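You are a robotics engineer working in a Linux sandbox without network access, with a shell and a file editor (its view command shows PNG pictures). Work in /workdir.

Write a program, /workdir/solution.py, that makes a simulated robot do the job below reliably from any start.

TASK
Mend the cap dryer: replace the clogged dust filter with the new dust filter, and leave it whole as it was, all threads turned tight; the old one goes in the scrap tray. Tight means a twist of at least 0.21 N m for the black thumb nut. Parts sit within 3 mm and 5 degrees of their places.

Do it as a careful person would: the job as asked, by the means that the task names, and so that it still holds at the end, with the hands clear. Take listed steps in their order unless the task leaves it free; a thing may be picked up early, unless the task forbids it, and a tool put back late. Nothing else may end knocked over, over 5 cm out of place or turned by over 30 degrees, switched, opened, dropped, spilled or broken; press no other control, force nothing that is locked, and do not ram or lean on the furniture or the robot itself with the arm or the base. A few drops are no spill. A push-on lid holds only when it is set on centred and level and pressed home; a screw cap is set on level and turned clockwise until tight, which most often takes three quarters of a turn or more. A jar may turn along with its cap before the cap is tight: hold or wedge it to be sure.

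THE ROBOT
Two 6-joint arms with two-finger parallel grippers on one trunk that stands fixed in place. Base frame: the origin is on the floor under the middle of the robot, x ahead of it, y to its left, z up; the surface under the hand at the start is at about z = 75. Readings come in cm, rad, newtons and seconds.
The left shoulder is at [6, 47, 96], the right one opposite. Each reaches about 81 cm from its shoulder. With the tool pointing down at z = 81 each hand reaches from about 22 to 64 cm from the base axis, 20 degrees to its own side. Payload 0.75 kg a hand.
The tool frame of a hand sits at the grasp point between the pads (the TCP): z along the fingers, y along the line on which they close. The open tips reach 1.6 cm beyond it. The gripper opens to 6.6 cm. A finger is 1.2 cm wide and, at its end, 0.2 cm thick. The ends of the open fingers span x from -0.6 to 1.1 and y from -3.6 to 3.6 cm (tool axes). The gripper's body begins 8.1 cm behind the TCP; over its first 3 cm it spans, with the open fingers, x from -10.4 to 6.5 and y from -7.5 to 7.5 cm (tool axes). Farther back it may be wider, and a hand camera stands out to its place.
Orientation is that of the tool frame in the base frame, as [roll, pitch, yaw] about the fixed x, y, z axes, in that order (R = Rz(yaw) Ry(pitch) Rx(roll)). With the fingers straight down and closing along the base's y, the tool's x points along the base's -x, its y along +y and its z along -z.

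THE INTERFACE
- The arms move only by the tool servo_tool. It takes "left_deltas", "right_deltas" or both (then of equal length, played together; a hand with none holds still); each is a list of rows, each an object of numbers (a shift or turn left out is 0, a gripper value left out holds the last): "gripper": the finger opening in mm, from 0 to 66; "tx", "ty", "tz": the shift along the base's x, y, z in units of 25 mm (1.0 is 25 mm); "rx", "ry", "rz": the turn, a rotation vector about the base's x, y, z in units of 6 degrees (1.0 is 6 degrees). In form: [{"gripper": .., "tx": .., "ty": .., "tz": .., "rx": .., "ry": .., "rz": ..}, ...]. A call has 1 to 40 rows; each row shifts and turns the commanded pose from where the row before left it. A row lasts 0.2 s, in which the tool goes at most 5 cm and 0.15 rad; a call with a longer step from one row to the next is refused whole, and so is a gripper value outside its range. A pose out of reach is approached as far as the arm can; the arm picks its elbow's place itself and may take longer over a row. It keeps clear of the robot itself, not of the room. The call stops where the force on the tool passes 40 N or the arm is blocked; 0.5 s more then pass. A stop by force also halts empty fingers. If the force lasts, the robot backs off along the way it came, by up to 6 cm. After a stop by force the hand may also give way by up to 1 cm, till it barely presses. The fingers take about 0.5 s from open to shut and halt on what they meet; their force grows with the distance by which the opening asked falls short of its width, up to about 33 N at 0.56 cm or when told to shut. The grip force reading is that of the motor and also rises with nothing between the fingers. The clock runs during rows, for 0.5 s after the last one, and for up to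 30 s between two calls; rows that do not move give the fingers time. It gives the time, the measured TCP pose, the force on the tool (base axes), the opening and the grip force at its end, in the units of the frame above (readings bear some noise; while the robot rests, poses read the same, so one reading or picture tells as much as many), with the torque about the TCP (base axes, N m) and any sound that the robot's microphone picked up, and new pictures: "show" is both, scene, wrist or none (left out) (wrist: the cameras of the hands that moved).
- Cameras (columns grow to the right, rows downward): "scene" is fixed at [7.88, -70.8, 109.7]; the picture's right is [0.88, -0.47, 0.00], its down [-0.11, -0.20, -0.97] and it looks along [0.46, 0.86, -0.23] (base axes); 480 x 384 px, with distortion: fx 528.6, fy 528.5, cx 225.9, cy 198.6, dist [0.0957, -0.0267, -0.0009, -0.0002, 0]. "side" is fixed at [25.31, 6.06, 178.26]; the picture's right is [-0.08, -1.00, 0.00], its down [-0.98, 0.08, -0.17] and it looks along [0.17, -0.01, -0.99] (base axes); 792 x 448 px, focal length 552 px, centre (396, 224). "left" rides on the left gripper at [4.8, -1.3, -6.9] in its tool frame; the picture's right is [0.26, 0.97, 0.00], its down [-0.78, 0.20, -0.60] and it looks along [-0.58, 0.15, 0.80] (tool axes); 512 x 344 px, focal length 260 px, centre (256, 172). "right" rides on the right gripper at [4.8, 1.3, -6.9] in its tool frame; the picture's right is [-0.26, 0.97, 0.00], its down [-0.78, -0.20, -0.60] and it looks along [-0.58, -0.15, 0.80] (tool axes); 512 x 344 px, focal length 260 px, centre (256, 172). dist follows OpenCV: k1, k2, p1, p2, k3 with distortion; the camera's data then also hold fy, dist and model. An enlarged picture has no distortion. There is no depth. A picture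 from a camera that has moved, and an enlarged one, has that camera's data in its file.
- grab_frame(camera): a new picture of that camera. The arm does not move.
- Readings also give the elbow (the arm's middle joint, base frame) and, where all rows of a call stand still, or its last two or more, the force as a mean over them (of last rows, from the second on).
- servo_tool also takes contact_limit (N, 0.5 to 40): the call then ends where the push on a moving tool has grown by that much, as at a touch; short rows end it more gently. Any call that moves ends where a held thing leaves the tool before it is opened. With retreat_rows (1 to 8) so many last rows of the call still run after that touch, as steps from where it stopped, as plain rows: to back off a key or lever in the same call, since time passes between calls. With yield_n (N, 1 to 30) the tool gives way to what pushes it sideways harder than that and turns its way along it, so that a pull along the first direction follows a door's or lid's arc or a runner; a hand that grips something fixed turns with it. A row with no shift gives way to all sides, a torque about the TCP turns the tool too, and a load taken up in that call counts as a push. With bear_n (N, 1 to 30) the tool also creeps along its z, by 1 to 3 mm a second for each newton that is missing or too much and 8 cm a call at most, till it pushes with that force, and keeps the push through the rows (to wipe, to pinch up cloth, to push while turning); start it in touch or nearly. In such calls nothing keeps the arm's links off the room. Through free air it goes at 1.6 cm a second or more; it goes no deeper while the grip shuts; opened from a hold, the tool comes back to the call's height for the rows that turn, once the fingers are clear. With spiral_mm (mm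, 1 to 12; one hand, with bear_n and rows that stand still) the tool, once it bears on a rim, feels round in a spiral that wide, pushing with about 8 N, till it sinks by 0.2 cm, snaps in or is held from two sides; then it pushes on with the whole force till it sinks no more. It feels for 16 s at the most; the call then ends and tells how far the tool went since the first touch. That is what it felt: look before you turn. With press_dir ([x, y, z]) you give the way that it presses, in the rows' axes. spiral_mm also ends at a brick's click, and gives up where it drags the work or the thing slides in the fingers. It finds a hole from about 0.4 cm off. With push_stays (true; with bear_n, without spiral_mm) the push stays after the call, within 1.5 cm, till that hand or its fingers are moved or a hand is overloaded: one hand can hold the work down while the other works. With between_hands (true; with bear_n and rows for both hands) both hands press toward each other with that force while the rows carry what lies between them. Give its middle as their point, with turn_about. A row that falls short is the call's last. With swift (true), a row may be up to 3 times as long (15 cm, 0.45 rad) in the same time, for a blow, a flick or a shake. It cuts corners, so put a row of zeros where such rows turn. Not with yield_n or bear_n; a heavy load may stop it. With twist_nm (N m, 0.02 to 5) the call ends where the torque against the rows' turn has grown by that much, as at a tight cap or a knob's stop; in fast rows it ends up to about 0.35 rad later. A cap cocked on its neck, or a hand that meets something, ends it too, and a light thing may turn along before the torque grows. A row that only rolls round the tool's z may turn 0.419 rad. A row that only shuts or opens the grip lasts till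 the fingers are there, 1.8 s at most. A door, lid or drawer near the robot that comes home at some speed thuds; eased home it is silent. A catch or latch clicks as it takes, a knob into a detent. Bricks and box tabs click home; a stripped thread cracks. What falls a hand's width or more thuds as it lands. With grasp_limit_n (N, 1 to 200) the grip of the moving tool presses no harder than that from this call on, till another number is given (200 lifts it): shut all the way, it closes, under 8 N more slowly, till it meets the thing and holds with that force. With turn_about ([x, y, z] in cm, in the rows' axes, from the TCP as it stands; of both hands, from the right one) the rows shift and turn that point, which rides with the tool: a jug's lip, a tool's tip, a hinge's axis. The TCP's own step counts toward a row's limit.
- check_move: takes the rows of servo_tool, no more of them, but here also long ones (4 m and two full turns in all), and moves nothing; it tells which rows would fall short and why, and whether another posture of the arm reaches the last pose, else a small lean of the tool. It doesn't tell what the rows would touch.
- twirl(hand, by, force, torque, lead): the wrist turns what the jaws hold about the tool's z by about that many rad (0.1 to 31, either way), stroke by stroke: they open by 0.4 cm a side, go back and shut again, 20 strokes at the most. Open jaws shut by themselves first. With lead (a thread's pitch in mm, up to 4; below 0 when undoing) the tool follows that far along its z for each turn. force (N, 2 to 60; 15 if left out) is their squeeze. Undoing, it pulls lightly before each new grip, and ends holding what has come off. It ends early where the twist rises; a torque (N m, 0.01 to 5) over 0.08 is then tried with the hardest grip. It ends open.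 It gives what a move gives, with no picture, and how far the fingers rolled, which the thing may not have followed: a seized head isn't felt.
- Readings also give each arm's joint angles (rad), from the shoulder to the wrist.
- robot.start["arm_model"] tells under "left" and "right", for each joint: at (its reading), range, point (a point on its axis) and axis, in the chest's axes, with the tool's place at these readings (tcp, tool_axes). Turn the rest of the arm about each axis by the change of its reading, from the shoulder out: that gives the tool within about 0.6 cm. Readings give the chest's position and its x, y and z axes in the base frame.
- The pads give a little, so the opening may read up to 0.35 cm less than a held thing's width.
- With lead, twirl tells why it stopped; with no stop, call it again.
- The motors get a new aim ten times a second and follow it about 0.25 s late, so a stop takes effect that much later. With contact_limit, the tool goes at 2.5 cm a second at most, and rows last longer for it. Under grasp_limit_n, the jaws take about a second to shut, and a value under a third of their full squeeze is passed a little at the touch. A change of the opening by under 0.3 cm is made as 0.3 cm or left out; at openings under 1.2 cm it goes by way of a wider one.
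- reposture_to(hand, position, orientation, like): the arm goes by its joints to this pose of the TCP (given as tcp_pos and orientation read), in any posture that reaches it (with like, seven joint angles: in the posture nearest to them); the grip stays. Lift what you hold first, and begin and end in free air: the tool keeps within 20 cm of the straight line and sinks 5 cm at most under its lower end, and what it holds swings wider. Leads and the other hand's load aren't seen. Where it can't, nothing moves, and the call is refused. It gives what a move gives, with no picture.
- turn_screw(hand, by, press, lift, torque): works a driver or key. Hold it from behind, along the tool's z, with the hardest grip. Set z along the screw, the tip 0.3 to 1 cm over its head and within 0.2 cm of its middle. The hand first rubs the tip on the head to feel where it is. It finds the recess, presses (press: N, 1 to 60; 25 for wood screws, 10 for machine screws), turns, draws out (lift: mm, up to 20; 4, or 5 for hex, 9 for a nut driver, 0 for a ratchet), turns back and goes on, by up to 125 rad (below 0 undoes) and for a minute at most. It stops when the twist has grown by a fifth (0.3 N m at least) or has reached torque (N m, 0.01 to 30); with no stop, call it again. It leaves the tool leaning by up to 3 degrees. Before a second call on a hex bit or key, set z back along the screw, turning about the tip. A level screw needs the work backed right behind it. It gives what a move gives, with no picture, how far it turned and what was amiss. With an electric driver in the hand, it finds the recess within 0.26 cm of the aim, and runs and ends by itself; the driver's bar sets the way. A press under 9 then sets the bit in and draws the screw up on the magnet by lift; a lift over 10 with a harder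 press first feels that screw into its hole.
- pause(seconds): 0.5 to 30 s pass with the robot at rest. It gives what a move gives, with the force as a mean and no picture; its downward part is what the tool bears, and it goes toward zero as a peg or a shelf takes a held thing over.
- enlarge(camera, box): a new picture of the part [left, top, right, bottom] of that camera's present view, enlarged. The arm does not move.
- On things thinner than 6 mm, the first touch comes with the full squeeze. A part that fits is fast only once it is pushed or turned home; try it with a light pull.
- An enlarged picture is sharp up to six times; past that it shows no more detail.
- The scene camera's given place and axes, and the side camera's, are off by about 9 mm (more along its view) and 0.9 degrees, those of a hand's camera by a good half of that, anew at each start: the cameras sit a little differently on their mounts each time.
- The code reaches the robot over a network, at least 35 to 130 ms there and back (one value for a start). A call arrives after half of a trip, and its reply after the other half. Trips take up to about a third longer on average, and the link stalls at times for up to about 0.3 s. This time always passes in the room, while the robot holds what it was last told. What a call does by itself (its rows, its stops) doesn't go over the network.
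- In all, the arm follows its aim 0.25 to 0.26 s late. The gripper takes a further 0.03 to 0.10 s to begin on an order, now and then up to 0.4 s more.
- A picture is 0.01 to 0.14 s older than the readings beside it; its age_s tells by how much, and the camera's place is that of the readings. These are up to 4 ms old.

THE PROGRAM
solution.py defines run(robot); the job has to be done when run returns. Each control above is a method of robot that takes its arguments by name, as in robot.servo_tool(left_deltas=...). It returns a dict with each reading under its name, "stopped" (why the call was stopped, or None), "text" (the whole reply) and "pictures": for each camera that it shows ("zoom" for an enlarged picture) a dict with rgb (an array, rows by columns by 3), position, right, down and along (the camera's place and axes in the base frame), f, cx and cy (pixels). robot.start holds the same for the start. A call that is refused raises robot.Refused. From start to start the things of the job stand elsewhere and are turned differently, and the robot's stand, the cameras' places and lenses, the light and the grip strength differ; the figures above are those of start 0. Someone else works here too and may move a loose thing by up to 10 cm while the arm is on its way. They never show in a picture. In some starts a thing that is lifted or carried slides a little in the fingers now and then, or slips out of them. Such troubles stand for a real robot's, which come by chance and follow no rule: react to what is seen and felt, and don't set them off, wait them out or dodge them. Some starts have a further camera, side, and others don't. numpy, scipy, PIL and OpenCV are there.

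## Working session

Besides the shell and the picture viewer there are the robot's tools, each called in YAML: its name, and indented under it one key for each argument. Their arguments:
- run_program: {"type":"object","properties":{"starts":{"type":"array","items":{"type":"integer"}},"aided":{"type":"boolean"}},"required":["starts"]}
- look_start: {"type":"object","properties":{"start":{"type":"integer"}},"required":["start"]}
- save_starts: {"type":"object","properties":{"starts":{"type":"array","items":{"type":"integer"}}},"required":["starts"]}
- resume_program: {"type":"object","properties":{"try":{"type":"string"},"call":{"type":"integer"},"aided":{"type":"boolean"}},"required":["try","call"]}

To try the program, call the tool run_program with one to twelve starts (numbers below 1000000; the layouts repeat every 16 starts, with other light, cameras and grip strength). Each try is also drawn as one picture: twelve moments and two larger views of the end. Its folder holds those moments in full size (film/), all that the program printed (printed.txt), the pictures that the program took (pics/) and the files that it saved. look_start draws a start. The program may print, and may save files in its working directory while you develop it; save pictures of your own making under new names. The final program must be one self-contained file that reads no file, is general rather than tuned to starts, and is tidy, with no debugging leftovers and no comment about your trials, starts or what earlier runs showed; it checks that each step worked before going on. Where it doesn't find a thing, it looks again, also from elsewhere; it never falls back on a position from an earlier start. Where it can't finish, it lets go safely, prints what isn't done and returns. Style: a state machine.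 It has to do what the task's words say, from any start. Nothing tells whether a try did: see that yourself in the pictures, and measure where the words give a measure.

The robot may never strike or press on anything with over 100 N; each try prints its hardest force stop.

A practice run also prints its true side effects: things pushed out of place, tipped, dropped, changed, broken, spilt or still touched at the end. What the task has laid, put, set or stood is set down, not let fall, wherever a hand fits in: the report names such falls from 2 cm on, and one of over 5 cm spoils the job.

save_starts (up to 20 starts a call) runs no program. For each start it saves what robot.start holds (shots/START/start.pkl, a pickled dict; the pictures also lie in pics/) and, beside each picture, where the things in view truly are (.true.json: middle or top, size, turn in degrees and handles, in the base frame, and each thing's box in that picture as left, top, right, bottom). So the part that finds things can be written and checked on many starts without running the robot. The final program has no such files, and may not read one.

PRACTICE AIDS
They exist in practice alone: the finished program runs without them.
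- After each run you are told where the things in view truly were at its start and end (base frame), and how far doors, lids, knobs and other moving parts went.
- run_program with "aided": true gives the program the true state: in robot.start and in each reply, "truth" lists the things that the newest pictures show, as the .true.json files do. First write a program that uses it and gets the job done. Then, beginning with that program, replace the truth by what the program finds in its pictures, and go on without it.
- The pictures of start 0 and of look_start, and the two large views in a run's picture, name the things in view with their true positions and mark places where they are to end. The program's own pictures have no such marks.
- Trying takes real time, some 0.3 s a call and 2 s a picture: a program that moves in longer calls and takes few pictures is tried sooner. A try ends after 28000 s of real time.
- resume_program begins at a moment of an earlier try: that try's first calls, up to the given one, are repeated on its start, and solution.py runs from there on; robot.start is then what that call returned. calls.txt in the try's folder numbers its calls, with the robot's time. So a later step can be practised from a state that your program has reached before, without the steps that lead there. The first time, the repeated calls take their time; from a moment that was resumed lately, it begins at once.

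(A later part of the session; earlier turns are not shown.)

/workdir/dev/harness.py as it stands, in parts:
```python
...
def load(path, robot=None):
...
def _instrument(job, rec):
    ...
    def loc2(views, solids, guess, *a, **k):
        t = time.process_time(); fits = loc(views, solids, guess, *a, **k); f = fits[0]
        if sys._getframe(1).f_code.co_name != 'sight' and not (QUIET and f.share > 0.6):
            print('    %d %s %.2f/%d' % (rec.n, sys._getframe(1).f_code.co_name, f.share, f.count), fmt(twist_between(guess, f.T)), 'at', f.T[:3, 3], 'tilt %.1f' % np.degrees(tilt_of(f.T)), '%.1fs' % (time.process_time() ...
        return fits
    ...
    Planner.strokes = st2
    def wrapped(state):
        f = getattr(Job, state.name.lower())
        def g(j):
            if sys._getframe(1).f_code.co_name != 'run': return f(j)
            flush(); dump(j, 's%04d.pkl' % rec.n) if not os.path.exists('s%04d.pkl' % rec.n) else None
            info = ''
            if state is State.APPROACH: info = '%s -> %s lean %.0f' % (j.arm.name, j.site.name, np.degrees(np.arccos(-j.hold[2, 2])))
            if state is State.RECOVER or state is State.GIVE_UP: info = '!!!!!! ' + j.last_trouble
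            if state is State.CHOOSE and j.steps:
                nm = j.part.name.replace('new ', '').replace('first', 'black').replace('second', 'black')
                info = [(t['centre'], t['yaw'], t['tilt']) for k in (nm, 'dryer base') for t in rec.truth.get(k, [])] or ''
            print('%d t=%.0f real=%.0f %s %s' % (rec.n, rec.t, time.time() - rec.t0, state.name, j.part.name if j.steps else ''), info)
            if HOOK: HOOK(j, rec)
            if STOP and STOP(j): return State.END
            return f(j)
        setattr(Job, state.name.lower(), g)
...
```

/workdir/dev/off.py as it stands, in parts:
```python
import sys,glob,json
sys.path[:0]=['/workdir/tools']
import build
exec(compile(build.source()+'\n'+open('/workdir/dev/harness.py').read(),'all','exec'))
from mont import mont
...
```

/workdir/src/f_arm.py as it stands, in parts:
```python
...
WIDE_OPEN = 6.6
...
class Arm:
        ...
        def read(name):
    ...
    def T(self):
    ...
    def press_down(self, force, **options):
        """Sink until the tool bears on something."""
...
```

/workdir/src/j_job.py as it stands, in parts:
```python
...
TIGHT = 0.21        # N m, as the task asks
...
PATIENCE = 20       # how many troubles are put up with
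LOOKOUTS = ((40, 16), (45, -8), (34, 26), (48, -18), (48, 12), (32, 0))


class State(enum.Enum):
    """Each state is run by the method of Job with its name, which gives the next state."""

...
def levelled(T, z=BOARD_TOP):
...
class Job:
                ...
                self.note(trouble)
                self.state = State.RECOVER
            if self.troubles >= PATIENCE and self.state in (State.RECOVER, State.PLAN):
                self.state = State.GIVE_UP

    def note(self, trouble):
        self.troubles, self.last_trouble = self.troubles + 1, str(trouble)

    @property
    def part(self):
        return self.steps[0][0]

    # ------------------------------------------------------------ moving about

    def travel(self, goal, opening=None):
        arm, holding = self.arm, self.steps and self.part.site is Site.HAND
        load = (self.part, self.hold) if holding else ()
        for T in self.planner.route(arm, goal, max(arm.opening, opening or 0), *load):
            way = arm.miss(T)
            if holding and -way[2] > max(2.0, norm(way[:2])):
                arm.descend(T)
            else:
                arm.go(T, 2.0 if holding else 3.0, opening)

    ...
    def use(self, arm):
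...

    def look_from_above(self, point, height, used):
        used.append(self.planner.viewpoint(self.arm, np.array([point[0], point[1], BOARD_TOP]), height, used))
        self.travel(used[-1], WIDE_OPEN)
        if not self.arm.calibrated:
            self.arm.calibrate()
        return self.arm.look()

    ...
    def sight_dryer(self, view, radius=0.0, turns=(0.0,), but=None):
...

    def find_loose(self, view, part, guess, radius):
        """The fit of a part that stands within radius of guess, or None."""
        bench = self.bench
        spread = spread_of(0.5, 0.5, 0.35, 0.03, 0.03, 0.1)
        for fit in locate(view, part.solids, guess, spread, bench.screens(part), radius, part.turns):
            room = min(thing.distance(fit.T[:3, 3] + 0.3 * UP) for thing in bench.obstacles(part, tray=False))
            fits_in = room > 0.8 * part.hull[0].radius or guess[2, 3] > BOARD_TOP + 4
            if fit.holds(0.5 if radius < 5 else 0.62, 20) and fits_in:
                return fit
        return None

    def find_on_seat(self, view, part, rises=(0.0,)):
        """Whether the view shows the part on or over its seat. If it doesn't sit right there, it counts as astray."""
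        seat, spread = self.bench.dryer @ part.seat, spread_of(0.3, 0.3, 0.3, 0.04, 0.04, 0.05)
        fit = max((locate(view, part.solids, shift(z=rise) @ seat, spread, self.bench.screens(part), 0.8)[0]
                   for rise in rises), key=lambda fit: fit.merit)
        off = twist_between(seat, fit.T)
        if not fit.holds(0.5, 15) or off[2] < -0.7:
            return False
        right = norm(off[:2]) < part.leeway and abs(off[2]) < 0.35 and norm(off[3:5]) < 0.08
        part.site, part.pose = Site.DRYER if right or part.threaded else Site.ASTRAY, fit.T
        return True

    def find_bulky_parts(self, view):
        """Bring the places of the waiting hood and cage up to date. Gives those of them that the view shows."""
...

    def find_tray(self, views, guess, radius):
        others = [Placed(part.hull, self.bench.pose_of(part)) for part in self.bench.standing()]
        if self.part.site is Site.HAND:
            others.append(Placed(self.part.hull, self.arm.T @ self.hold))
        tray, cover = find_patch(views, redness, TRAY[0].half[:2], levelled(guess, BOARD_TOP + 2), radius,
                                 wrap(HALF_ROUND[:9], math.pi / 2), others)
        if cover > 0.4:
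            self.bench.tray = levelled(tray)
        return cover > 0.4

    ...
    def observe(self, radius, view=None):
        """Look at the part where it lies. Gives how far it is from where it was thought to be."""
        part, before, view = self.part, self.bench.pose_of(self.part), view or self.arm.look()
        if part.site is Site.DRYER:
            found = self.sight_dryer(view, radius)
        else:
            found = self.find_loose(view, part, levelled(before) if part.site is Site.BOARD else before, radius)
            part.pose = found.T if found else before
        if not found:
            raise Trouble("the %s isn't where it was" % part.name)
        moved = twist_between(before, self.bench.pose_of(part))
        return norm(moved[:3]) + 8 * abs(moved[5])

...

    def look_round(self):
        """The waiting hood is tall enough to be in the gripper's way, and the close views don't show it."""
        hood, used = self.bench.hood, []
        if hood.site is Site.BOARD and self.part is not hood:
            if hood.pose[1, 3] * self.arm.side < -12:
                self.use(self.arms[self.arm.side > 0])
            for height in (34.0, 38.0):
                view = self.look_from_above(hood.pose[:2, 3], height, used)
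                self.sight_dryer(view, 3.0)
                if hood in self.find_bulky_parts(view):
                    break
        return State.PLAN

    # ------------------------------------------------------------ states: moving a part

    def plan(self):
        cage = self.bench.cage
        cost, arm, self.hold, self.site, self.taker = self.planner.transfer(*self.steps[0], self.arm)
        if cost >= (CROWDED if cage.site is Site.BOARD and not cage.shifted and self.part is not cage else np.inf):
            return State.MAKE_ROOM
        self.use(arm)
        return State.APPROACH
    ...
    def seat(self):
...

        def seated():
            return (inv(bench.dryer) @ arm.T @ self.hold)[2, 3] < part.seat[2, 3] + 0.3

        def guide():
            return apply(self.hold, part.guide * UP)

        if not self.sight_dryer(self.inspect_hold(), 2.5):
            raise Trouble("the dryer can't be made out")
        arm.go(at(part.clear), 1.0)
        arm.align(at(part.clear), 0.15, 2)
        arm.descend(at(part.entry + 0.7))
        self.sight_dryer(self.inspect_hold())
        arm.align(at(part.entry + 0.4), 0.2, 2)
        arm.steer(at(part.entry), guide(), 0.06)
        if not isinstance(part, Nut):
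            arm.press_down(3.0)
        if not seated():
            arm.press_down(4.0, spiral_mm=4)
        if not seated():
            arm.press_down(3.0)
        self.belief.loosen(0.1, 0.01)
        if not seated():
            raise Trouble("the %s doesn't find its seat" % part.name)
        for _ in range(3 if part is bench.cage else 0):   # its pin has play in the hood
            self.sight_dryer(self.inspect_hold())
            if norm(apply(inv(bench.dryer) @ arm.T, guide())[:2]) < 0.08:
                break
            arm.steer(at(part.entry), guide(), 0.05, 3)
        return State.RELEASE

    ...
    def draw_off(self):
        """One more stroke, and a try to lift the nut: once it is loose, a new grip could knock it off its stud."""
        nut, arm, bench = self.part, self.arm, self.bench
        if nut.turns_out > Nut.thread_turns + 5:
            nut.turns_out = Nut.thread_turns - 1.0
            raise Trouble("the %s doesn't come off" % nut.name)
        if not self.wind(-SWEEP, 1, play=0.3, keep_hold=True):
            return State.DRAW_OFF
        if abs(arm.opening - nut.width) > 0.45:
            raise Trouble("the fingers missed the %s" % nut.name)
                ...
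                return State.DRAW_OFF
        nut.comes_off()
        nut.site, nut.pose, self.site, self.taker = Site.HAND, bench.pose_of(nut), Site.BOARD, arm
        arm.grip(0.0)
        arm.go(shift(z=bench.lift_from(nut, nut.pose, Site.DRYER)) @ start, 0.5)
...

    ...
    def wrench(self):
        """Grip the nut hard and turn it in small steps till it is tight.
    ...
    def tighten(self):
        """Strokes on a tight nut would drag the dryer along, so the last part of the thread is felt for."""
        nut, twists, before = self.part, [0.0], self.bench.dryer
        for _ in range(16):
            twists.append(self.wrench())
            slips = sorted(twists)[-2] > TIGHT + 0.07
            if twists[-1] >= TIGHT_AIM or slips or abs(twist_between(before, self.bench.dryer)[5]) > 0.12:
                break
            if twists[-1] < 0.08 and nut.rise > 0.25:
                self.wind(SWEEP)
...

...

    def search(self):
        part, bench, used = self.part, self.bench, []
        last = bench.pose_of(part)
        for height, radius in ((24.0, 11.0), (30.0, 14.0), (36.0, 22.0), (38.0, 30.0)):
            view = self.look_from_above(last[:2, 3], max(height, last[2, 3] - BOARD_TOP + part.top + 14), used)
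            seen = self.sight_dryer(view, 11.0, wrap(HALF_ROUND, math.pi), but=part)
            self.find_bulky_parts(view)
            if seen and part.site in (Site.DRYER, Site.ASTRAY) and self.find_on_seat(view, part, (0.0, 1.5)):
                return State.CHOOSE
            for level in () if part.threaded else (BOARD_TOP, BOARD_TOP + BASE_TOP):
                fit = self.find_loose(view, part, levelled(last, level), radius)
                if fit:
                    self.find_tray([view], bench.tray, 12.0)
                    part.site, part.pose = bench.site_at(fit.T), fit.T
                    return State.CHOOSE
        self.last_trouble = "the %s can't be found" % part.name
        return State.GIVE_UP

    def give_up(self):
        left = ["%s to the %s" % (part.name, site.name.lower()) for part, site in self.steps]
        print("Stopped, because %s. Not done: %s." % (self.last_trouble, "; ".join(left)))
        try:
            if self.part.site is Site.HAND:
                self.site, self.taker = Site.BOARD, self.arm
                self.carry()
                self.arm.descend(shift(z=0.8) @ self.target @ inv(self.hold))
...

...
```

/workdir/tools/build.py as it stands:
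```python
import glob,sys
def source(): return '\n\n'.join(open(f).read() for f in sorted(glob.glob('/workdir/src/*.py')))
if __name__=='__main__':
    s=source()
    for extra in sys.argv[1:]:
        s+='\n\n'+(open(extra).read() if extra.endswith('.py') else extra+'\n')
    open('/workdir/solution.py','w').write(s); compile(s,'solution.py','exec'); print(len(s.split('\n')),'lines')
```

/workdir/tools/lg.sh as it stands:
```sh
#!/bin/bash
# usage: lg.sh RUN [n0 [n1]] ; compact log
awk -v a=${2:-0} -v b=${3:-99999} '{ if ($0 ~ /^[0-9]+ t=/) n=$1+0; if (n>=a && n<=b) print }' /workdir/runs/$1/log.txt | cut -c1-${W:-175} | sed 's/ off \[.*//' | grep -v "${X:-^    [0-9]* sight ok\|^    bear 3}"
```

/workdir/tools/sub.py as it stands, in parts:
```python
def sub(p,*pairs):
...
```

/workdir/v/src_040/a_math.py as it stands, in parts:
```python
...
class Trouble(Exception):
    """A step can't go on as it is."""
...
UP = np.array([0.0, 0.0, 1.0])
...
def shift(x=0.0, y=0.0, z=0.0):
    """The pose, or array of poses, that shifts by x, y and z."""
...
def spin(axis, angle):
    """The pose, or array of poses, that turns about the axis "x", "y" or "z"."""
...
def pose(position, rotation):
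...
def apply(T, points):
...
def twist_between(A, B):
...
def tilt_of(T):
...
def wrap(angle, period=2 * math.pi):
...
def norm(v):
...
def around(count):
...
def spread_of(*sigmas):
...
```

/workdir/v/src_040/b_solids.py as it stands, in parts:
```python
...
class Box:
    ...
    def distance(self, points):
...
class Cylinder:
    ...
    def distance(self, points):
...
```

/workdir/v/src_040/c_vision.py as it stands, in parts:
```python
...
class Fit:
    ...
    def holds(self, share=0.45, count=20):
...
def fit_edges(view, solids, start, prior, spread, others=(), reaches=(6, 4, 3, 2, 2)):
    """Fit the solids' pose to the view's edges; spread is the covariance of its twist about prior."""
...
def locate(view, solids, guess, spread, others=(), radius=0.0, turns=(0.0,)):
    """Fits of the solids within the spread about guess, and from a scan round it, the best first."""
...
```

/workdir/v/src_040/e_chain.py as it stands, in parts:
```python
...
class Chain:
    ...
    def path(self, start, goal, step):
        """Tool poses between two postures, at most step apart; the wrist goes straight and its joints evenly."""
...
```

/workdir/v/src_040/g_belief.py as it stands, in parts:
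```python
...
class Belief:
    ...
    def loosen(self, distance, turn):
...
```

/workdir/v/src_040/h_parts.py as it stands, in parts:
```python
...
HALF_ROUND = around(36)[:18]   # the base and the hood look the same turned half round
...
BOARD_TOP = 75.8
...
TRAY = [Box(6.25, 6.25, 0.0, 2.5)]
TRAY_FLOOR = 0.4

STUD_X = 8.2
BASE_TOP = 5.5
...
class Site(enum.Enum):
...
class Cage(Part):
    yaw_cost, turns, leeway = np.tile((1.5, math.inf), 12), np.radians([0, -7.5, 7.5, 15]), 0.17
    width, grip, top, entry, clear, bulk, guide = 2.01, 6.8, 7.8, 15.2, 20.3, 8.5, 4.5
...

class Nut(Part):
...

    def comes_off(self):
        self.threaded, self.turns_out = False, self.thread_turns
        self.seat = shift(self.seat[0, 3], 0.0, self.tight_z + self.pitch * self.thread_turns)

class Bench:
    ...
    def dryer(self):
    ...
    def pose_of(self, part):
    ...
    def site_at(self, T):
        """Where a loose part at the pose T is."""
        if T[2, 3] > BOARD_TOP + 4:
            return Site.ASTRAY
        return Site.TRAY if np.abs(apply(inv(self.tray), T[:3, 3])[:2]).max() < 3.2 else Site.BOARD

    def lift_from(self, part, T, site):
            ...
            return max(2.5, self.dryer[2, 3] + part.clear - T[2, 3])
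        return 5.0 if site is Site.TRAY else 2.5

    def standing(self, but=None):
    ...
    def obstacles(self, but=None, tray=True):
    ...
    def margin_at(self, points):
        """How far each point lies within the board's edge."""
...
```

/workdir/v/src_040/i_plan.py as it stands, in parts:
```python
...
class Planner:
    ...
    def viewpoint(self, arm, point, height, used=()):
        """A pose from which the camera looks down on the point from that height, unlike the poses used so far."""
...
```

```bash
cd /workdir; cat > /tmp/e2.py <<'E'
import sys; sys.path.insert(0,'/workdir/tools')
from sub import sub
sub('src/j_job.py',
("LOOKOUTS = ((40, 16), (45, -8), (34, 26), (48, -18), (48, 12), (32, 0))\n",
"""LOOKOUTS = ((40, 16), (45, -8), (34, 26), (48, -18), (48, 12), (32, 0))
# the looks for a lost part: how far from its last place in x and y, from what height, and within what radius
SEARCHES = ([(0.0, 0.0, 24.0, 11.0), (0.0, 0.0, 30.0, 14.0), (0.0, 0.0, 38.0, 28.0)]
            + [(far * math.cos(a), far * math.sin(a), 26.0, 12.0) for far in (14.0, 28.0) for a in around(int(far / 2.3))])
"""),
(("    def find_loose(","    def find_on_seat("),
'''    def find_loose(self, view, part, guess, radius):
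        """The fit of a part that lies within radius of guess, or None."""
        bench = self.bench
        spread = spread_of(0.5, 0.5, 0.35, 0.03, 0.03, 0.1)
        fits = [fit for fit in locate(view, part.solids, guess, spread, bench.screens(part), radius, part.turns)
                if guess[2, 3] > BOARD_TOP + 4 or bench.has_room(part, fit.T)]
        if fits and part is self.part and fits[0].holds(0.3, 12) and not fits[0].holds(0.8):
            fits[0] = self.try_tilts(view, fits[0])
        return next((fit for fit in fits if fit.holds(0.5 if radius < 5 else 0.62, 20)), None)

    def try_tilts(self, view, fit):
        """A clearly better fit of the part as leaning on something, or else the fit as it is."""
        part, middle = self.part, shift(z=self.part.hull[0].top / 2)
        starts = shift(z=0.3) @ fit.T @ middle @ spin("z", around(6)) @ spin("y", 0.35) @ spin("z", -around(6))
        spread, screens = spread_of(0.4, 0.4, 0.3, 0.12, 0.12, 0.1), self.bench.screens(part)
        best = max((locate(view, part.solids, T, spread, screens)[0] for T in starts @ inv(middle)),
                   key=lambda fit: fit.merit)
        return best if best.holds(0.75, 25) and best.merit > 1.3 * fit.merit and tilt_of(best.T) > TILTED else fit

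'''),
("        if not fit.holds(0.5, 15) or off[2] < -0.7:","        if not fit.holds(0.5) or fit.merit < 9 or off[2] < -0.7:"),
("""            part.pose = found.T if found else before
        if not found:""","""            if found:
                part.pose, part.site = found.T, Site.ASTRAY if tilt_of(found.T) > TILTED else part.site
        if not found:"""),
("""        def seated():
            return (inv(bench.dryer) @ arm.T @ self.hold)[2, 3] < part.seat[2, 3] + 0.3
""","""        def seated():
            off = (inv(bench.dryer) @ arm.T @ self.hold - part.seat) @ (0, 0, part.guide, 1)
            if norm(off[:2]) > 0.7:
                raise Trouble("the %s has slid off its seat" % part.name)
            return off[2] < 0.3
"""),
("""        if not seated():
            arm.press_down(4.0, spiral_mm=4)
        if not seated():
            arm.press_down(3.0)
        self.belief.loosen(0.1, 0.01)
""","""        self.belief.loosen(0.1, 0.01)
        if not seated():
            arm.press_down(4.0, spiral_mm=4)
        if not seated():
            arm.press_down(3.0)
"""),
(("        nut, twists, before = self.part, [0.0], self.bench.dryer","            if twists[-1] < 0.08 and nut.rise"),
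"""        nut, twists, before = self.part, [0.0], self.bench.dryer
        for _ in range(16):
            twists.append(self.wrench())
            if sorted(twists)[-2] > TIGHT + 0.07 or abs(twist_between(before, self.bench.dryer)[5]) > 0.12:
                break
"""),
('"""Strokes on a tight nut would drag the dryer along, so the last part of the thread is felt for."""',
 '"""Wrench the nut till it has twice proved tight; strokes on a tight nut would drag the dryer along."""'),
(("    def search(self):","    def give_up("),
'''    def search(self):
        part, bench, used = self.part, self.bench, []
        last = bench.pose_of(part)
        for k, (x, y, height, radius) in enumerate(SEARCHES):
            spot = shift(x, y) @ last
            if bench.margin_at(spot[:3, 3]) < -4.0:
                continue
            if spot[1, 3] * self.arm.side < -15:
                self.use(self.other_arm)
            height = max(height, last[2, 3] - BOARD_TOP + part.top + 14)
            view = self.look_from_above(spot[:2, 3], height, used if k < 3 else [])
            seen = self.sight_dryer(view, 11.0, wrap(HALF_ROUND, math.pi), but=part)
            self.find_bulky_parts(view)
            if seen and part.site in (Site.DRYER, Site.ASTRAY) and self.find_on_seat(view, part, (0.0, 1.5)):
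                return State.CHOOSE
            for level in () if part.threaded and k < 2 else (BOARD_TOP, BOARD_TOP + BASE_TOP):
                fit = self.find_loose(view, part, levelled(spot, level), radius)
                if fit:
                    self.find_tray([view], bench.tray, 12.0)
                    part.lies_at(bench.site_at(fit.T), fit.T)
                    return State.CHOOSE
        self.last_trouble = "the %s can't be found" % part.name
        return State.GIVE_UP

'''),
("self.use(self.arms[self.arm.side > 0])","self.use(self.other_arm)"),
("""    # ------------------------------------------------------------ moving about
""","""    @property
    def other_arm(self):
        return self.arms[self.arm is self.arms[0]]

    # ------------------------------------------------------------ moving about
"""),
("""        nut.comes_off()
        nut.site, nut.pose, self.site, self.taker = Site.HAND, bench.pose_of(nut), Site.BOARD, arm
""","""        nut.lies_at(Site.HAND, bench.pose_of(nut))
        self.site, self.taker = Site.BOARD, arm
"""),
)
sub('src/h_parts.py',
("""    @property
    def gape(self):
        return self.width + 1.6
""","""    @property
    def gape(self):
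        return self.width + 1.6

    def lies_at(self, site, T):
        \"\"\"The part is off the dryer.\"\"\"
        self.site, self.pose = site, T
"""),
("""    def comes_off(self):
        self.threaded, self.turns_out = False, self.thread_turns
""","""    def lies_at(self, site, T):
        super().lies_at(site, T)
        self.threaded, self.tight, self.turns_out = False, False, self.thread_turns
"""),
("TRAY_FLOOR = 0.4\n","TRAY_FLOOR = 0.4\nTILTED = 0.12   # a part that tilts more leans on something\n"),
("""        if T[2, 3] > BOARD_TOP + 4:
            return Site.ASTRAY
""","""        if T[2, 3] > BOARD_TOP + 4 or tilt_of(T) > TILTED:
            return Site.ASTRAY
"""),
("        return 5.0 if site is Site.TRAY else 2.5\n","""        return 5.0 if site is Site.TRAY or tilt_of(T) > TILTED else 2.5

    def has_room(self, part, T):
        \"\"\"Whether the part could stand on the board at the pose T.\"\"\"
        room = min(thing.distance(T[:3, 3] + 0.3 * UP) for thing in self.obstacles(part, tray=False))
        return room > 0.8 * part.hull[0].radius
"""),
)
E
python3 /tmp/e2.py; grep -n "comes_off\|def tilt_of" -A2 src/*.py; sed -n '/def grasp(/,/def carry/p' src/j_job.py; sed -n '/def release/,/states: the nuts/p' src/j_job.py
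```

```text
src/a_math.py:73:def tilt_of(T):
src/a_math.py-74-    return math.acos(min(1.0, max(-1.0, T[2, 2])))
src/a_math.py-75-
    def grasp(self):
        part, arm, bench = self.part, self.arm, self.bench
        arm.align(self.grasp_pose(part.top - part.grip + 1.0), 0.25, 2)
        arm.descend(self.grasp_pose(0.2))
        if self.observe(1.0) > 0.6:
            raise Trouble("the %s has moved" % part.name)
        arm.align(self.grasp_pose(), 0.1, 3)
        before = arm.T
        arm.grip(0.0)
        if abs(arm.opening - part.width) > 0.35:
            raise Trouble("the fingers missed the %s" % part.name)
        self.hold = inv(before) @ bench.pose_of(part)
        return State.LIFT

    def lift(self):
        part, arm, bench = self.part, self.arm, self.bench
        start, site, part.pose = arm.T, part.site, bench.pose_of(part)
        part.site = Site.HAND
        if not arm.pull(shift(z=0.8) @ start, 4):
            arm.feel_slack()
            arm.go(start, 0.5)
            part.site = site
            raise Trouble("the %s doesn't come off" % part.name)
        arm.go(shift(z=bench.lift_from(part, part.pose, site)) @ start, 0.5)
        if site is Site.DRYER:
            self.belief.loosen(0.15, 0.02)
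        self.inspect_hold()
        return State.CARRY

    def carry(self):
    def release(self):
        part, arm = self.part, self.arm
        part.site, part.pose = self.site, arm.T @ self.hold
        self.let_go()
        arm.go(self.planner.above(arm, arm.T, 2.0, part.gape), 1.5)
        view = arm.look()
        if part.site is not Site.DRYER:
            self.observe(1.5, view)
            if part.site is Site.TRAY:
                self.find_tray([view], self.bench.tray, 12.0)
                part.site = self.bench.site_at(part.pose)
        elif not (self.sight_dryer(view, 1.5, but=part) and self.find_on_seat(view, part)):
            raise Trouble("the %s doesn't show on its seat" % part.name)
        elif part.site is Site.ASTRAY:
            part.leeway += 0.05
            self.note("the %s doesn't sit right" % part.name)
        return State.CHOOSE

    # ------------------------------------------------------------ states: the nuts
```

```bash
cd /workdir; sed -n 707,711p runs/041_start117/calls.txt | cut -c1-150; python3 tools/build.py dev/harness.py "STOP=lambda j: j.troubles>8" "RESUME='/workdir/runs/041_start117/s0709.pkl'"; tail -3 solution.py
```

```text
707 1364.3 s servo_tool
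708 1365.0 s servo_tool
709 1365.1 s grab_frame
710 1367.6 s servo_tool
711 1369.2 s servo_tool
2313 lines


RESUME='/workdir/runs/041_start117/s0709.pkl'
```

resume_program:
  try: "041_start117"
  call: 709
  aided: true

```text
start 117: the program ran to its end; ended at 2216 s after 439 calls; force stops 0; side effects: none; picture: runs/042_start117/film.png
truly, at the start (base frame, cm): dryer base middle [39.2, 5.7, 81.5], turned -134.0 degrees; dust filter middle [36.9, 36.1, 77.0], turned -165.0 degrees; air hood middle [39.2, 5.7, 88.0], turned -134.0 degrees; dome cage middle [39.2, 5.7, 93.1], turned -134.0 degrees; black thumb nut middle [45.0, 11.6, 82.5], turned -134.0 degrees; black thumb nut middle [33.5, -0.1, 82.5], turned -134.0 degrees; dryer scrap top [49.7, -13.4, 76.2], turned -90.0 degrees; scrap tray middle [49.7, -13.4, 77.0], turned -90.0 degrees; cap dryer board middle [39.8, 11.2, 75.4], turned -90.0 degrees; cap brush middle [50.9, -32.8, 76.6], turned -62.0 degrees
truly, at the end (base frame, cm): dryer base middle [38.3, 6.8, 81.5], turned -130.0 degrees; dust filter middle [38.3, 6.8, 82.5], turned -115.0 degrees; air hood middle [38.3, 6.8, 88.0], turned -130.0 degrees; dome cage middle [38.5, 6.8, 93.1], turned -130.0 degrees; black thumb nut middle [43.6, 13.1, 82.5], turned -106.0 degrees; black thumb nut middle [33.0, 0.5, 82.5], turned -157.0 degrees; clogged dust filter middle [50.4, -13.1, 77.4], turned 133.0 degrees; dryer scrap top [50.0, -13.4, 76.2], turned -90.0 degrees; lint roller roll middle [52.2, -50.7, 77.6], turned to 0.0 degrees (shut 0.0, open 360.0); cap brush middle [50.9, -32.8, 76.6], turned -62.0 degrees; lint roller middle [51.5, -55.8, 77.6], turned 82.0 degrees; box lid middle [56.3, 60.8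, 85.0], turned -88.0 degrees; baseball cap middle [59.4, 60.4, 82.4], its own corners [[46.5, 68.4, 78.8], [46.5, 54.1, 77.7], [67.3, 53.0, 81.0], [67.0, 66.6, 83.2]], 71% lying open
truly, parts that move: lint roller roll turns from 0 (shut) to 360 (open) degrees: 0 at the start, 0 to 0 on the way, 0 at the end; spray bottle trigger turns from 0 (shut) to 20 (open) degrees: -0 at the start, -0 to -0 on the way, -0 at the end
709 t=1365 real=0 RECOVER second thumb nut !!!!!! the second thumb nut doesn't show on its seat
    wrench () 0.04381287118659387
    wrench () 0.06984316388291893
    wrench () 0.09829976344671609
    wrench () 0.1091292095729473
    wrench () 0.41970554599110965
    wrench () 0.3720982528716643
    wrench () 0.13346748235526626
    wrench () 0.361654337516785
    wrench () 0.3692655304230057
1147 t=2207 real=880 FINISH  
The new dust filter is in, the dryer is whole with both nuts tight, and the old filter is in the tray.
```

```bash
cd /workdir; W=170 tools/lg.sh 042_start117 709 790; W=170 tools/lg.sh 042_start117 1105 1150
```

```text
709 t=1365 real=0 RECOVER second thumb nut !!!!!! the second thumb nut doesn't show on its seat
711 t=1368 real=1 SEARCH second thumb nut 
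    715 find_loose 0.88/198 [ 0.15 -0.01 -0.13] [-0.2 -0.4 -0. ] at [31.57 21.35 75.67] tilt 0.4 0.7s
    715 <genexpr> 0.38/21 [ 0.23 -0.   -0.01] [-0.1  0.3 -0. ] at [45.3  11.5  82.54] tilt 0.3 0.4s
    715 <genexpr> 0.33/19 [ 0.43 -0.12 -0.05] [-0.3  0.2  0. ] at [45.5  11.38 84.01] tilt 0.3 0.4s
    715 find_loose 0.45/17 [-6.82  8.88  0.  ] [-0.1  0.   0. ] at [38.26 20.38 75.8 ] tilt 0.1 0.2s
    715 find_loose 0.60/28 [ 1.87 -1.43 -0.06] [0.  0.2 0. ] at [46.95 10.07 81.24] tilt 0.2 0.5s
    715 <genexpr> 0.54/27 [-0.08  0.08  0.02] [ 5.3 -4.7 -0.1] at [46.7   9.98 81.61] tilt 13.1 0.2s
    715 <genexpr> 0.75/40 [ 0.13 -0.25 -0.15] [-0.7 -1.9  0.4] at [47.15  9.59 81.44] tilt 21.2 0.2s
    715 <genexpr> 0.70/37 [ 0.26 -0.18 -0.09] [-4.7  0.9 -1.2] at [47.44  9.82 81.5 ] tilt 20.8 0.2s
    715 <genexpr> 0.47/24 [ 0.09  0.05 -0.03] [-3.   4.9  0.4] at [47.21 10.29 81.55] tilt 14.4 0.2s
    715 <genexpr> 0.91/50 [-0.3   0.19 -0.  ] [ 0.3 10.9  2.7] at [46.59 10.49 81.58] tilt 25.7 0.2s
    715 <genexpr> 0.89/47 [-0.18  0.31 -0.04] [11.1  0.9 -2.7] at [46.53 10.44 81.54] tilt 26.2 0.2s
715 t=1372 real=20 CHOOSE second thumb nut [([46.4, 10.5, 82.3], -72.0, 28), ([52.0, 27.7, 76.5], -153.0, 0), ([38.9, 5.8, 81.5], -134.0, 0)]
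715 t=1372 real=20 LOOK_ROUND second thumb nut 
715 t=1372 real=20 PLAN second thumb nut 
715 t=1372 real=21 APPROACH second thumb nut left -> DRYER lean 30
    719 find_loose 0.97/56 [-0.02 -0.04  0.11] [-0.5  0.   1.7] at [46.57 10.45 81.7 ] tilt 25.4 0.4s
    722 find_loose 0.93/51 [-0.02  0.03  0.05] [-0. -0. -0.] at [46.55 10.48 81.75] tilt 25.3 0.5s
722 t=1392 real=30 GRASP second thumb nut 
    726 find_loose 0.94/60 [-0.03 -0.01  0.02] [0.1 0.2 0.7] at [46.53 10.47 81.77] tilt 25.6 0.4s
730 t=1399 real=34 LIFT second thumb nut 
    734 inspect_hold 0.89/48 [-0.06  0.02  0.03] [0.8 0.4 0.1] at [46.69 10.31 85.73] tilt 25.9 0.3s
734 t=1403 real=37 CARRY second thumb nut 
739 t=1412 real=43 SEAT second thumb nut 
    741 inspect_hold 0.93/50 [0.01 0.01 0.01] [ 0.3  0.1 -0. ] at [45.03 11.55 85.49] tilt 0.3 0.3s
    746 inspect_hold 0.78/50 [ 0.02 -0.09  0.06] [-4.  -0.2  0.1] at [44.92 11.41 84.15] tilt 4.3 0.3s
    steer [ 0.06 -0.09 -0.29] [-0.4 -0.1 -0.2] -> [-0.01  0.04 -0.37] [-0.1  0.1 -0.1] 1
    ! call 750 stopped in row 8 (left hand): it sank and bears again, or is held from two sides; the commanded pose is now the measured one []
    bear 4.0 4 t: 1435.9
    pressed [-0.47  0.35 -1.12] [-1.8 -1.5  1.6] part in dryer [8.11 0.47 6.65] F [-1.8  2.3  0.3] 12.7s
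750 t=1436 real=67 RELEASE second thumb nut 
    755 <genexpr> 0.90/46 [-0.08  0.01  0.04] [-0.1 -0.2 -0. ] at [44.75 11.71 82.59] tilt 0.2 0.4s
755 t=1440 real=72 CHOOSE second thumb nut [([44.2, 12.0, 83.1], -84.0, 0), ([52.0, 27.7, 76.5], -153.0, 0), ([38.7, 6.0, 81.5], -133.0, 0)]
755 t=1440 real=72 SCREW second thumb nut 
    strokes left lean 8
    wind [0.8 1. ] {'play': 0.0} out 6.08 rise 0.62 nut-axis [0.17 0.02 0.04] [0.17 0.02 0.04] droop 0.18 t 1477 [44.2, 12.0, 83.1] -126.0 
    wind [0.8 3. ] {'play': 0.0} out 5.70 rise 0.61 nut-axis [ 0.31  0.16 -0.03] [ 0.1  -0.01 -0.07] droop 0.09 t 1489 [44.0, 12.3, 83.0] 116.0 
    wind [0.8]  out 5.20 rise 0.57 nut-axis [ 0.    0.41 -0.2 ] [ 0.    0.41 -0.2 ] droop 0.09 t 1505 [44.1, 12.3, 83.0] -49.0 
    wind [0.8]  out 4.70 rise 0.54 nut-axis [-0.11  0.16 -0.03] [-0.11  0.16 -0.03] droop 0.16 t 1520 [44.0, 12.4, 83.0] 131.0 
    wind [0.8]  out 4.20 rise 0.47 nut-axis [-0.01  0.22  0.1 ] [-0.01  0.22  0.1 ] droop 0.18 t 1535 [44.0, 12.4, 82.9] -45.0 
    wind [0.8]  out 3.70 rise 0.39 nut-axis [-0.04  0.26 -0.01] [-0.04  0.26 -0.01] droop 0.13 t 1550 [44.1, 12.4, 82.9] 138.0 
    wind [0.8]  out 3.20 rise 0.34 nut-axis [-0.11  0.36 -0.14] [-0.11  0.36 -0.14] droop 0.13 t 1566 [44.0, 12.4, 82.8] -38.0 
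    wind [0.8]  out 2.70 rise 0.30 nut-axis [-0.13  0.21 -0.01] [-0.13  0.21 -0.01] droop 0.15 t 1581 [44.1, 12.4, 82.8] 143.0 
    wind [0.8]  out 2.20 rise 0.27 nut-axis [-0.2   0.17  0.05] [-0.2   0.17  0.05] droop 0.10 t 1596 [44.1, 12.4, 82.7] -19.0 
    wind [0.8]  out 1.70 rise 0.20 nut-axis [-0.05  0.48 -0.14] [-0.05  0.48 -0.14] droop 0.02 t 1612 [44.1, 12.4, 82.7] -180.0 
    wind [0.8]  out 1.20 rise 0.15 nut-axis [-0.1   0.45 -0.18] [-0.1   0.45 -0.18] droop -0.03 t 1627 [44.1, 12.4, 82.6] 5.0 
    wind [0.8]  out 0.70 rise 0.12 nut-axis [-0.35  0.3  -0.1 ] [-0.35  0.3  -0.1 ] droop -0.05 t 1642 [44.1, 12.4, 82.6] -139.0 
    wind [0.8]  out 0.20 rise 0.09 nut-axis [-0.11  0.35 -0.07] [-0.11  0.35 -0.07] droop -0.01 t 1657 [44.1, 12.4, 82.5] 43.0 
1111 t=2148 real=812 GRASP dome cage 
    1115 find_loose 0.78/310 [-0.07 -0.03  0.17] [ 0.1 -1.2 -0. ] at [32.21 21.27 75.97] tilt 1.2 1.4s
    1115 <genexpr> 0.78/309 [-0.    0.43 -0.37] [20.   0.3  0.4] at [32.21 21.27 75.97] tilt 1.2 1.1s
    1115 <genexpr> 0.78/310 [-0.37  0.21 -0.38] [ 9.8 17.5  0.2] at [32.21 21.27 75.97] tilt 1.2 1.0s
    1115 <genexpr> 0.46/183 [-0.27 -0.41 -0.97] [-10.2  13.9   0.2] at [32.31 21.08 75.38] tilt 4.5 0.8s
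    1115 <genexpr> 0.47/189 [-0.08 -0.73 -0.75] [-20.9  -0.4   0.7] at [32.12 20.97 75.59] tilt 1.3 0.9s
    1115 <genexpr> 0.79/314 [ 0.38 -0.21 -0.37] [ -9.8 -17.5  -0.2] at [32.21 21.27 75.97] tilt 1.2 0.8s
    1115 <genexpr> 0.50/206 [ 0.   -0.15 -1.11] [  9.2 -16.9   0. ] at [31.84 20.9  75.22] tilt 1.3 0.9s
1117 t=2162 real=825 LIFT dome cage 
    1121 inspect_hold 0.78/287 [-0.04  0.1   0.06] [ 0.2 -0.1  0.2] at [32.01 21.41 78.48] tilt 1.0 1.1s
1121 t=2165 real=829 CARRY dome cage 
1123 t=2172 real=834 SEAT dome cage 
    1125 inspect_hold 0.80/297 [-0.02  0.    0.  ] [-0.  0.  0.] at [38.9  17.24 96.89] tilt 1.2 1.1s
    1132 inspect_hold 0.78/289 [-0. -0. -0.] [ 0. -0.  0.] at [38.91  6.7  91.73] tilt 0.1 1.2s
    steer [ 0.04 -0.   -0.88] [0.2 0.2 0.1] -> [ 0.04 -0.   -0.88] [0.2 0.2 0.1] 0
    pressed [ 0.1  -0.26 -1.05] [-0.8 -0.7  0. ] part in dryer [-0.19 -0.37 15.03] F [ 0.8 -1.7 10.3] 4.4s
    ! call 1137 stopped in row 8 (left hand): it sank and bears again, or is held from two sides; the commanded pose is now the measured one []
    bear 4.0 4 t: 2197.2
    pressed [-0.19  0.19 -1.61] [-0.3 -0.2  0.4] part in dryer [-0.17 -0.15 13.42] F [-5.   7.9 -2.8] 6.1s
    1139 inspect_hold 0.81/298 [-0.21  0.17  0.02] [1.5 1.9 0.1] at [38.67  6.49 89.38] tilt 0.8 1.1s
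    steer [0.12 0.02 1.78] [-0.3 -0.8 -0.5] -> [-0.01 -0.03  1.76] [-0.5 -0.3 -0.3] 1
    1142 inspect_hold 0.80/296 [-0. -0. -0.] [-0.  0.  0.] at [38.82  6.56 89.38] tilt 0.6 1.1s
1142 t=2201 real=874 RELEASE dome cage 
    1147 <genexpr> 0.79/266 [ 0.09 -0.03 -0.02] [-0.2 -0.4  0.1] at [38.92  6.5  89.32] tilt 0.5 1.0s
1147 t=2207 real=880 CHOOSE dome cage [([38.5, 6.8, 93.1], -130.0, 0), ([38.3, 6.8, 81.5], -130.0, 0)]
1147 t=2207 real=880 FINISH  
The new dust filter is in, the dryer is whole with both nuts tight, and the old filter is in the tray.
```

```bash
cd /workdir; python3 - <<'E'
import glob,re,ast,numpy as np
for f in sorted(glob.glob('runs/03[4-9]_*/log.txt')+glob.glob('runs/04*/log.txt')):
    L=open(f).read().split('\n'); out=[]
    for i,l in enumerate(L):
        if ' CHOOSE ' in l and '[(' in l and any(' RELEASE ' in x for x in L[max(0,i-5):i]):
            t=ast.literal_eval(l[l.index('[('):]); nm=l.split('CHOOSE ')[1].split(' [')[0]
            if len(t)<2 or 'nut' in nm: continue
            d=np.array(t[0][0])-t[-1][0]
            if np.linalg.norm(d[:2])<1.5:
                m=[x for x in L[i-4:i] if 'genexpr' in x]
                out.append('%s (%.1f %.1f) y%.0f t%s seen%s'%(nm.split()[-1],d[0],d[1],(t[0][1]-t[-1][1]+15)%30-15,t[0][2],re.search(r'\[.*?\]',m[-1]).group(0) if m else ''))
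    print(f.split('/')[1],' | '.join(x for x in out if 'filter' not in x))
E
```

```text
034_start3 hood (-0.1 -0.2) y0 t0 seen | guard (-0.1 -0.1) y-4 t0 seen | guard (0.0 0.0) y-2 t0 seen | hood (0.1 0.1) y0 t0 seen | cage (-0.1 -0.3) y-1 t0 seen
034_start4 hood (0.0 -0.1) y0 t0 seen | guard (0.0 0.0) y0 t0 seen | guard (-0.1 0.0) y10 t0 seen | hood (0.0 -0.2) y0 t0 seen | cage (0.2 -0.2) y0 t0 seen
035_start16 hood (0.1 0.0) y1 t0 seen | guard (0.1 0.0) y0 t0 seen | guard (0.0 0.0) y-3 t0 seen[-0.05 -0.01 -0.16] | hood (0.0 -0.1) y1 t0 seen[-0.02 -0.12 -0.19] | cage (0.0 0.0) y-4 t0 seen[-0.1   0.07 -0.08]
035_start27 
037_start17 
037_start27 
038_start17 hood (0.0 0.0) y1 t0 seen | guard (-0.1 0.0) y0 t0 seen | guard (0.1 -0.1) y4 t0 seen[ 0.06 -0.05 -0.07] | hood (0.0 -0.1) y0 t0 seen[-0.   -0.06 -0.11] | cage (-0.1 0.0) y-1 t0 seen[-0.07  0.05 -0.07]
038_start27 hood (-0.1 -0.1) y0 t0 seen | hood (-0.1 -0.1) y0 t0 seen | guard (0.0 0.0) y1 t0 seen | guard (0.0 0.1) y-2 t0 seen[-0.04  0.07  0.03] | hood (0.0 -0.1) y0 t0 seen[ 0.13 -0.11 -0.02] | cage (0.0 0.0) y0 t0 seen[-0.02  0.06  0.05]
039_start34 hood (0.0 0.1) y0 t0 seen | guard (-0.1 0.0) y-8 t0 seen | guard (0.0 0.0) y-7 t0 seen[-0.02 -0.01 -0.01] | hood (0.1 0.0) y0 t0 seen[ 0.12 -0.01 -0.06] | cage (0.1 0.1) y0 t0 seen[-0.06  0.12 -0.08]
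039_start54 hood (0.1 0.0) y0 t0 seen | guard (0.0 0.0) y-1 t0 seen | guard (0.1 0.0) y-4 t0 seen[ 0.04 -0.08 -0.09] | hood (0.0 0.1) y0 t0 seen[-0.05  0.06 -0.11] | cage (-0.2 0.1) y0 t0 seen[-0.1   0.07 -0.11]
039_start74 hood (0.1 -0.1) y0 t0 seen | guard (0.1 -0.1) y-1 t0 seen | guard (0.1 0.0) y2 t0 seen[ 0.07 -0.07 -0.06] | hood (0.1 0.0) y0 t0 seen[ 0.04 -0.07 -0.09] | cage (0.1 0.0) y1 t0 seen[-0.02 -0.   -0.05]
039_start93 hood (0.1 0.1) y0 t0 seen | guard (0.0 0.1) y0 t0 seen | guard (-0.1 0.0) y-4 t0 seen[-0.07 -0.07 -0.07] | hood (0.1 0.0) y0 t0 seen[ 0.12 -0.07 -0.07] | cage (0.2 -0.1) y0 t0 seen[ 0.05 -0.01 -0.07]
040_start104 hood (0.1 0.1) y0 t0 seen | guard (0.0 0.1) y0 t0 seen | guard (0.1 -0.1) y1 t0 seen[ 0.04 -0.06 -0.05] | hood (0.0 -0.2) y0 t0 seen[-0.02 -0.13 -0.06] | cage (0.1 -0.2) y0 t0 seen[ 0.01 -0.09 -0.12]
040_start108 hood (0.0 0.0) y1 t0 seen | guard (0.1 0.1) y0 t0 seen | guard (0.1 0.0) y10 t0 seen[ 0.07 -0.05 -0.09] | hood (0.0 -0.1) y0 t0 seen[ 0.01 -0.17 -0.06] | cage (0.0 -0.3) y0 t0 seen[ 0.01 -0.1   0.01]
040_start110 hood (0.1 0.1) y0 t0 seen | guard (0.0 0.1) y0 t0 seen | guard (0.1 0.0) y1 t0 seen[ 0.03 -0.07 -0.09] | hood (0.0 -0.1) y-1 t0 seen[ 0.   -0.1  -0.09] | cage (-0.2 -0.1) y1 t0 seen[-0.13 -0.03 -0.05]
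040_start98 hood (0.1 0.1) y0 t0 seen | guard (0.0 0.0) y-2 t0 seen | guard (0.0 0.0) y-4 t0 seen[ 0.   -0.04 -0.04] | hood (0.0 -0.1) y0 t0 seen[ 0.02 -0.05 -0.1 ] | cage (0.1 -0.1) y1 t0 seen[-0.   -0.02 -0.08]
041_start112 hood (0.0 0.0) y1 t0 seen | guard (0.0 -0.1) y1 t0 seen | guard (0.0 0.0) y-1 t0 seen[ 0.04 -0.08 -0.14] | hood (0.1 0.0) y1 t0 seen[ 0.13 -0.05 -0.18] | cage (0.2 0.0) y0 t0 seen[0.12 0.   0.01]
041_start115 hood (0.0 -0.1) y0 t0 seen | guard (0.0 0.0) y1 t0 seen | guard (0.1 0.0) y2 t0 seen[ 0.    0.06 -0.  ] | hood (0.1 0.1) y1 t0 seen[ 0.06  0.11 -0.03] | cage (-0.1 0.0) y0 t0 seen[-0.11  0.1   0.01]
041_start116 hood (0.1 0.0) y0 t0 seen | guard (-0.1 0.0) y0 t0 seen | guard (0.1 0.0) y0 t0 seen[ 0.07 -0.01  0.04] | hood (0.1 -0.1) y0 t0 seen[ 0.02 -0.08 -0.01] | cage (0.2 -0.1) y0 t0 seen[ 0.1  -0.03 -0.02]
041_start117 hood (0.0 0.0) y0 t0 seen | guard (0.0 0.1) y-1 t0 seen | guard (0.0 0.0) y-5 t0 seen[ 0.03 -0.07 -0.01] | hood (0.1 0.0) y0 t0 seen[ 0.05 -0.06 -0.1 ]
042_start117 cage (0.2 0.0) y0 t0 seen[ 0.09 -0.03 -0.02]
```

```bash
cd /workdir; cat > /tmp/e3.py <<'E'
import sys; sys.path.insert(0,'/workdir/tools')
from sub import sub
sub('src/j_job.py',
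(("    def look_round(self):","    # ------------------------------------------------------------ states: moving a part"),
'''    def look_round(self):
        """See to the hood: the close views don't show it, and it is tall enough to be in the gripper's way."""
        hood, used = self.bench.hood, []
        if hood.site is Site.BOARD and self.part is not hood:
            for height in (34.0, 38.0):
                view = self.look_from_above(hood.pose[:2, 3], height, used, either_arm=True)
                self.sight_dryer(view, 3.0)
                if hood in self.find_bulky_parts(view):
                    break
        elif self.steps[0] == (self.bench.cage, Site.DRYER):
            self.measure_hood([self.look_from_above(self.bench.dryer[:2, 3], 31.0, used) for _ in range(2)])
        return State.PLAN

'''),
(("    def look_from_above(","        self.travel(used[-1], WIDE_OPEN)"),
'''    def look_from_above(self, point, height, used, either_arm=False):
        if either_arm and point[1] * self.arm.side < -13:
            self.use(self.arms[self.arm is self.arms[0]])
        used.append(self.planner.viewpoint(self.arm, np.array([point[0], point[1], BOARD_TOP]), height, used))
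'''),
("""    @property
    def other_arm(self):
        return self.arms[self.arm is self.arms[0]]

""",""),
("""            if spot[1, 3] * self.arm.side < -15:
                self.use(self.other_arm)
""",""),
("used if k < 3 else [])","used if k < 3 else [], either_arm=True)"),
("""            self.measure_hood([self.look_from_above(self.bench.dryer[:2, 3], 31.0, used) for _ in range(2)])
""","""            offs = [self.hood_offset(self.look_from_above(self.bench.dryer[:2, 3], 31.0, used)) for _ in range(2)]
            # the cage has play in the hood and the hood on its studs, so the cage is aimed between the two middles
            hood.seat[:2, 3] = np.mean(offs, axis=0)
            self.bench.cage.seat[:2, 3] = 0.35 * hood.seat[:2, 3]
"""),
("    def find_tray(self, views",'''    def hood_offset(self, view):
        """How far the hood stands beside the middle of the base, as far as the view shows it."""
        bench, hood = self.bench, self.bench.hood
        seen = self.sight_dryer(view, 1.5, but=hood)
        spread = spread_of(0.15, 0.15, 0.1, 0.01, 0.01, 0.02)
        fit = fit_edges(view, hood.solids, bench.pose_of(hood), bench.pose_of(hood), spread, bench.screens(hood))
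        return np.clip((inv(bench.dryer) @ fit.T if seen and fit.holds(0.5, 60) else hood.seat)[:2, 3], -0.2, 0.2)

    def find_tray(self, views'''),
("""        def seated():
            off = (inv(bench.dryer) @ arm.T @ self.hold - part.seat) @ (0, 0, part.guide, 1)
            if norm(off[:2]) > 0.7:
                raise Trouble("the %s has slid off its seat" % part.name)
            return off[2] < 0.3

        def guide():
            return apply(self.hold, part.guide * UP)
""","""        def guide():
            return apply(self.hold, part.guide * UP)

        def off():
            return apply(inv(bench.dryer @ part.seat) @ arm.T, guide()) - part.guide * UP

        def seated():
            if norm(off()[:2]) > 0.7:
                raise Trouble("the %s has slid off its seat" % part.name)
            return off()[2] < 0.3
"""),
("            if norm(apply(inv(bench.dryer) @ arm.T, guide())[:2]) < 0.08:","            if norm(off()[:2]) < 0.07:"),
("part.leeway += 0.05","part.leeway += 0.03"),
)
sub('src/h_parts.py',("np.radians([0, -7.5, 7.5, 15]), 0.17","np.radians([0, -7.5, 7.5, 15]), 0.14"))
s=open('/workdir/dev/harness.py').read()
if 'hood_offset' not in s:
    s=s.replace("    def wrapped(state):","""    ho = Job.hood_offset
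    def ho2(j, v):
        r = ho(j, v); print('    hood offset', j.bench.dryer[:2, :2] @ r, '%.2f/%d' % (last['fit'].share, last['fit'].count)); return r
    Job.hood_offset = ho2
    def wrapped(state):""").replace("if sys._getframe(1).f_code.co_name != 'sight' and","if 'try_tilts' not in (sys._getframe(2).f_code.co_name,) and sys._getframe(1).f_code.co_name != 'sight' and")
    open('/workdir/dev/harness.py','w').write(s)
E
python3 /tmp/e3.py; cat > /tmp/b3.py <<'E'
exec(open('/workdir/dev/off.py').read())
# hood offset as measured in the survey views (true offset 0 at the start)
for run in ('041_start112','041_start115','041_start116','041_start117','040_start108','040_start104'):
    for f in sorted(glob.glob(f'/workdir/runs/{run}/v*.pkl')):
        v,j=load(f)
        if j.bench.dryer is None or not j.steps or j.bench.hood.site is not Site.DRYER: continue
        if j.state.name=='SURVEY' or (j.state.name=='RELEASE' and j.part in (j.bench.hood,j.bench.cage)) or (j.state.name=='SEAT' and j.part is j.bench.cage):
            print(run,f[-8:-4],j.state.name,j.part.name,j.bench.dryer[:2,:2]@j.hood_offset(v))
E
python3 /tmp/b3.py
```

```text
041_start112 0015 SURVEY dome cage [0. 0.]
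041_start112 0025 SURVEY dome cage [0. 0.]
041_start112 0028 SURVEY dome cage [0. 0.]
041_start112 0068 RELEASE dome cage [0. 0.]
041_start112 0829 RELEASE air hood [ 0.13 -0.05]
041_start112 1323 SEAT dome cage [0. 0.]
041_start112 1330 SEAT dome cage [0. 0.]
041_start112 1339 SEAT dome cage [0. 0.]
041_start112 1342 SEAT dome cage [0. 0.]
041_start112 1347 RELEASE dome cage [0. 0.]
041_start115 0029 SURVEY dome cage [0. 0.]
041_start115 0033 SURVEY dome cage [0. 0.]
041_start115 0037 SURVEY dome cage [0. 0.]
041_start115 0075 RELEASE dome cage [0. 0.]
041_start115 0662 RELEASE air hood [0.06 0.1 ]
041_start115 1033 SEAT dome cage [-0.11 -0.08]
041_start115 1039 SEAT dome cage [0. 0.]
041_start115 1050 SEAT dome cage [0. 0.]
041_start115 1055 SEAT dome cage [0. 0.]
041_start115 1060 SEAT dome cage [0. 0.]
041_start115 1068 RELEASE dome cage [0. 0.]
041_start116 0015 SURVEY dome cage [0. 0.]
041_start116 0025 SURVEY dome cage [0. 0.]
041_start116 0028 SURVEY dome cage [0. 0.]
041_start116 0067 RELEASE dome cage [0. 0.]
041_start116 0683 RELEASE air hood [ 0.02 -0.08]
041_start116 0963 SEAT dome cage [0. 0.]
041_start116 0969 SEAT dome cage [ 0.03 -0.04]
041_start116 0978 SEAT dome cage [0. 0.]
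041_start116 0983 RELEASE dome cage [0. 0.]
041_start117 0015 SURVEY dome cage [0. 0.]
041_start117 0025 SURVEY dome cage [0. 0.]
041_start117 0030 SURVEY dome cage [0. 0.]
041_start117 0068 RELEASE dome cage [0. 0.]
041_start117 0666 RELEASE air hood [ 0.02 -0.01]
040_start108 0015 SURVEY dome cage [0. 0.]
040_start108 0025 SURVEY dome cage [0. 0.]
040_start108 0028 SURVEY dome cage [0. 0.]
040_start108 0064 RELEASE dome cage [0. 0.]
040_start108 0649 RELEASE air hood [ 0.01 -0.17]
040_start108 0972 SEAT dome cage [0. 0.]
040_start108 0978 SEAT dome cage [ 0.01 -0.08]
040_start108 0987 SEAT dome cage [0. 0.]
040_start108 0992 SEAT dome cage [0. 0.]
040_start108 0995 SEAT dome cage [0. 0.]
040_start108 1000 RELEASE dome cage [0. 0.]
040_start104 0025 SURVEY dome cage [0. 0.]
040_start104 0030 SURVEY dome cage [0. 0.]
040_start104 0070 RELEASE dome cage [0. 0.]
040_start104 0637 RELEASE air hood [-0.03 -0.13]
040_start104 0927 SEAT dome cage [-0.01 -0.04]
040_start104 0934 SEAT dome cage [0. 0.]
040_start104 0946 SEAT dome cage [0. 0.]
040_start104 0951 SEAT dome cage [0. 0.]
040_start104 0954 SEAT dome cage [0. 0.]
040_start104 0959 RELEASE dome cage [0. 0.]
```

```bash
cd /workdir; rm -rf v/src_043; cp -r src v/src_043; python3 tools/build.py dev/harness.py "STOP=lambda j: j.troubles>12"; python3 -c "import ast;ast.parse(open('solution.py').read())"
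```

```text
2323 lines
```

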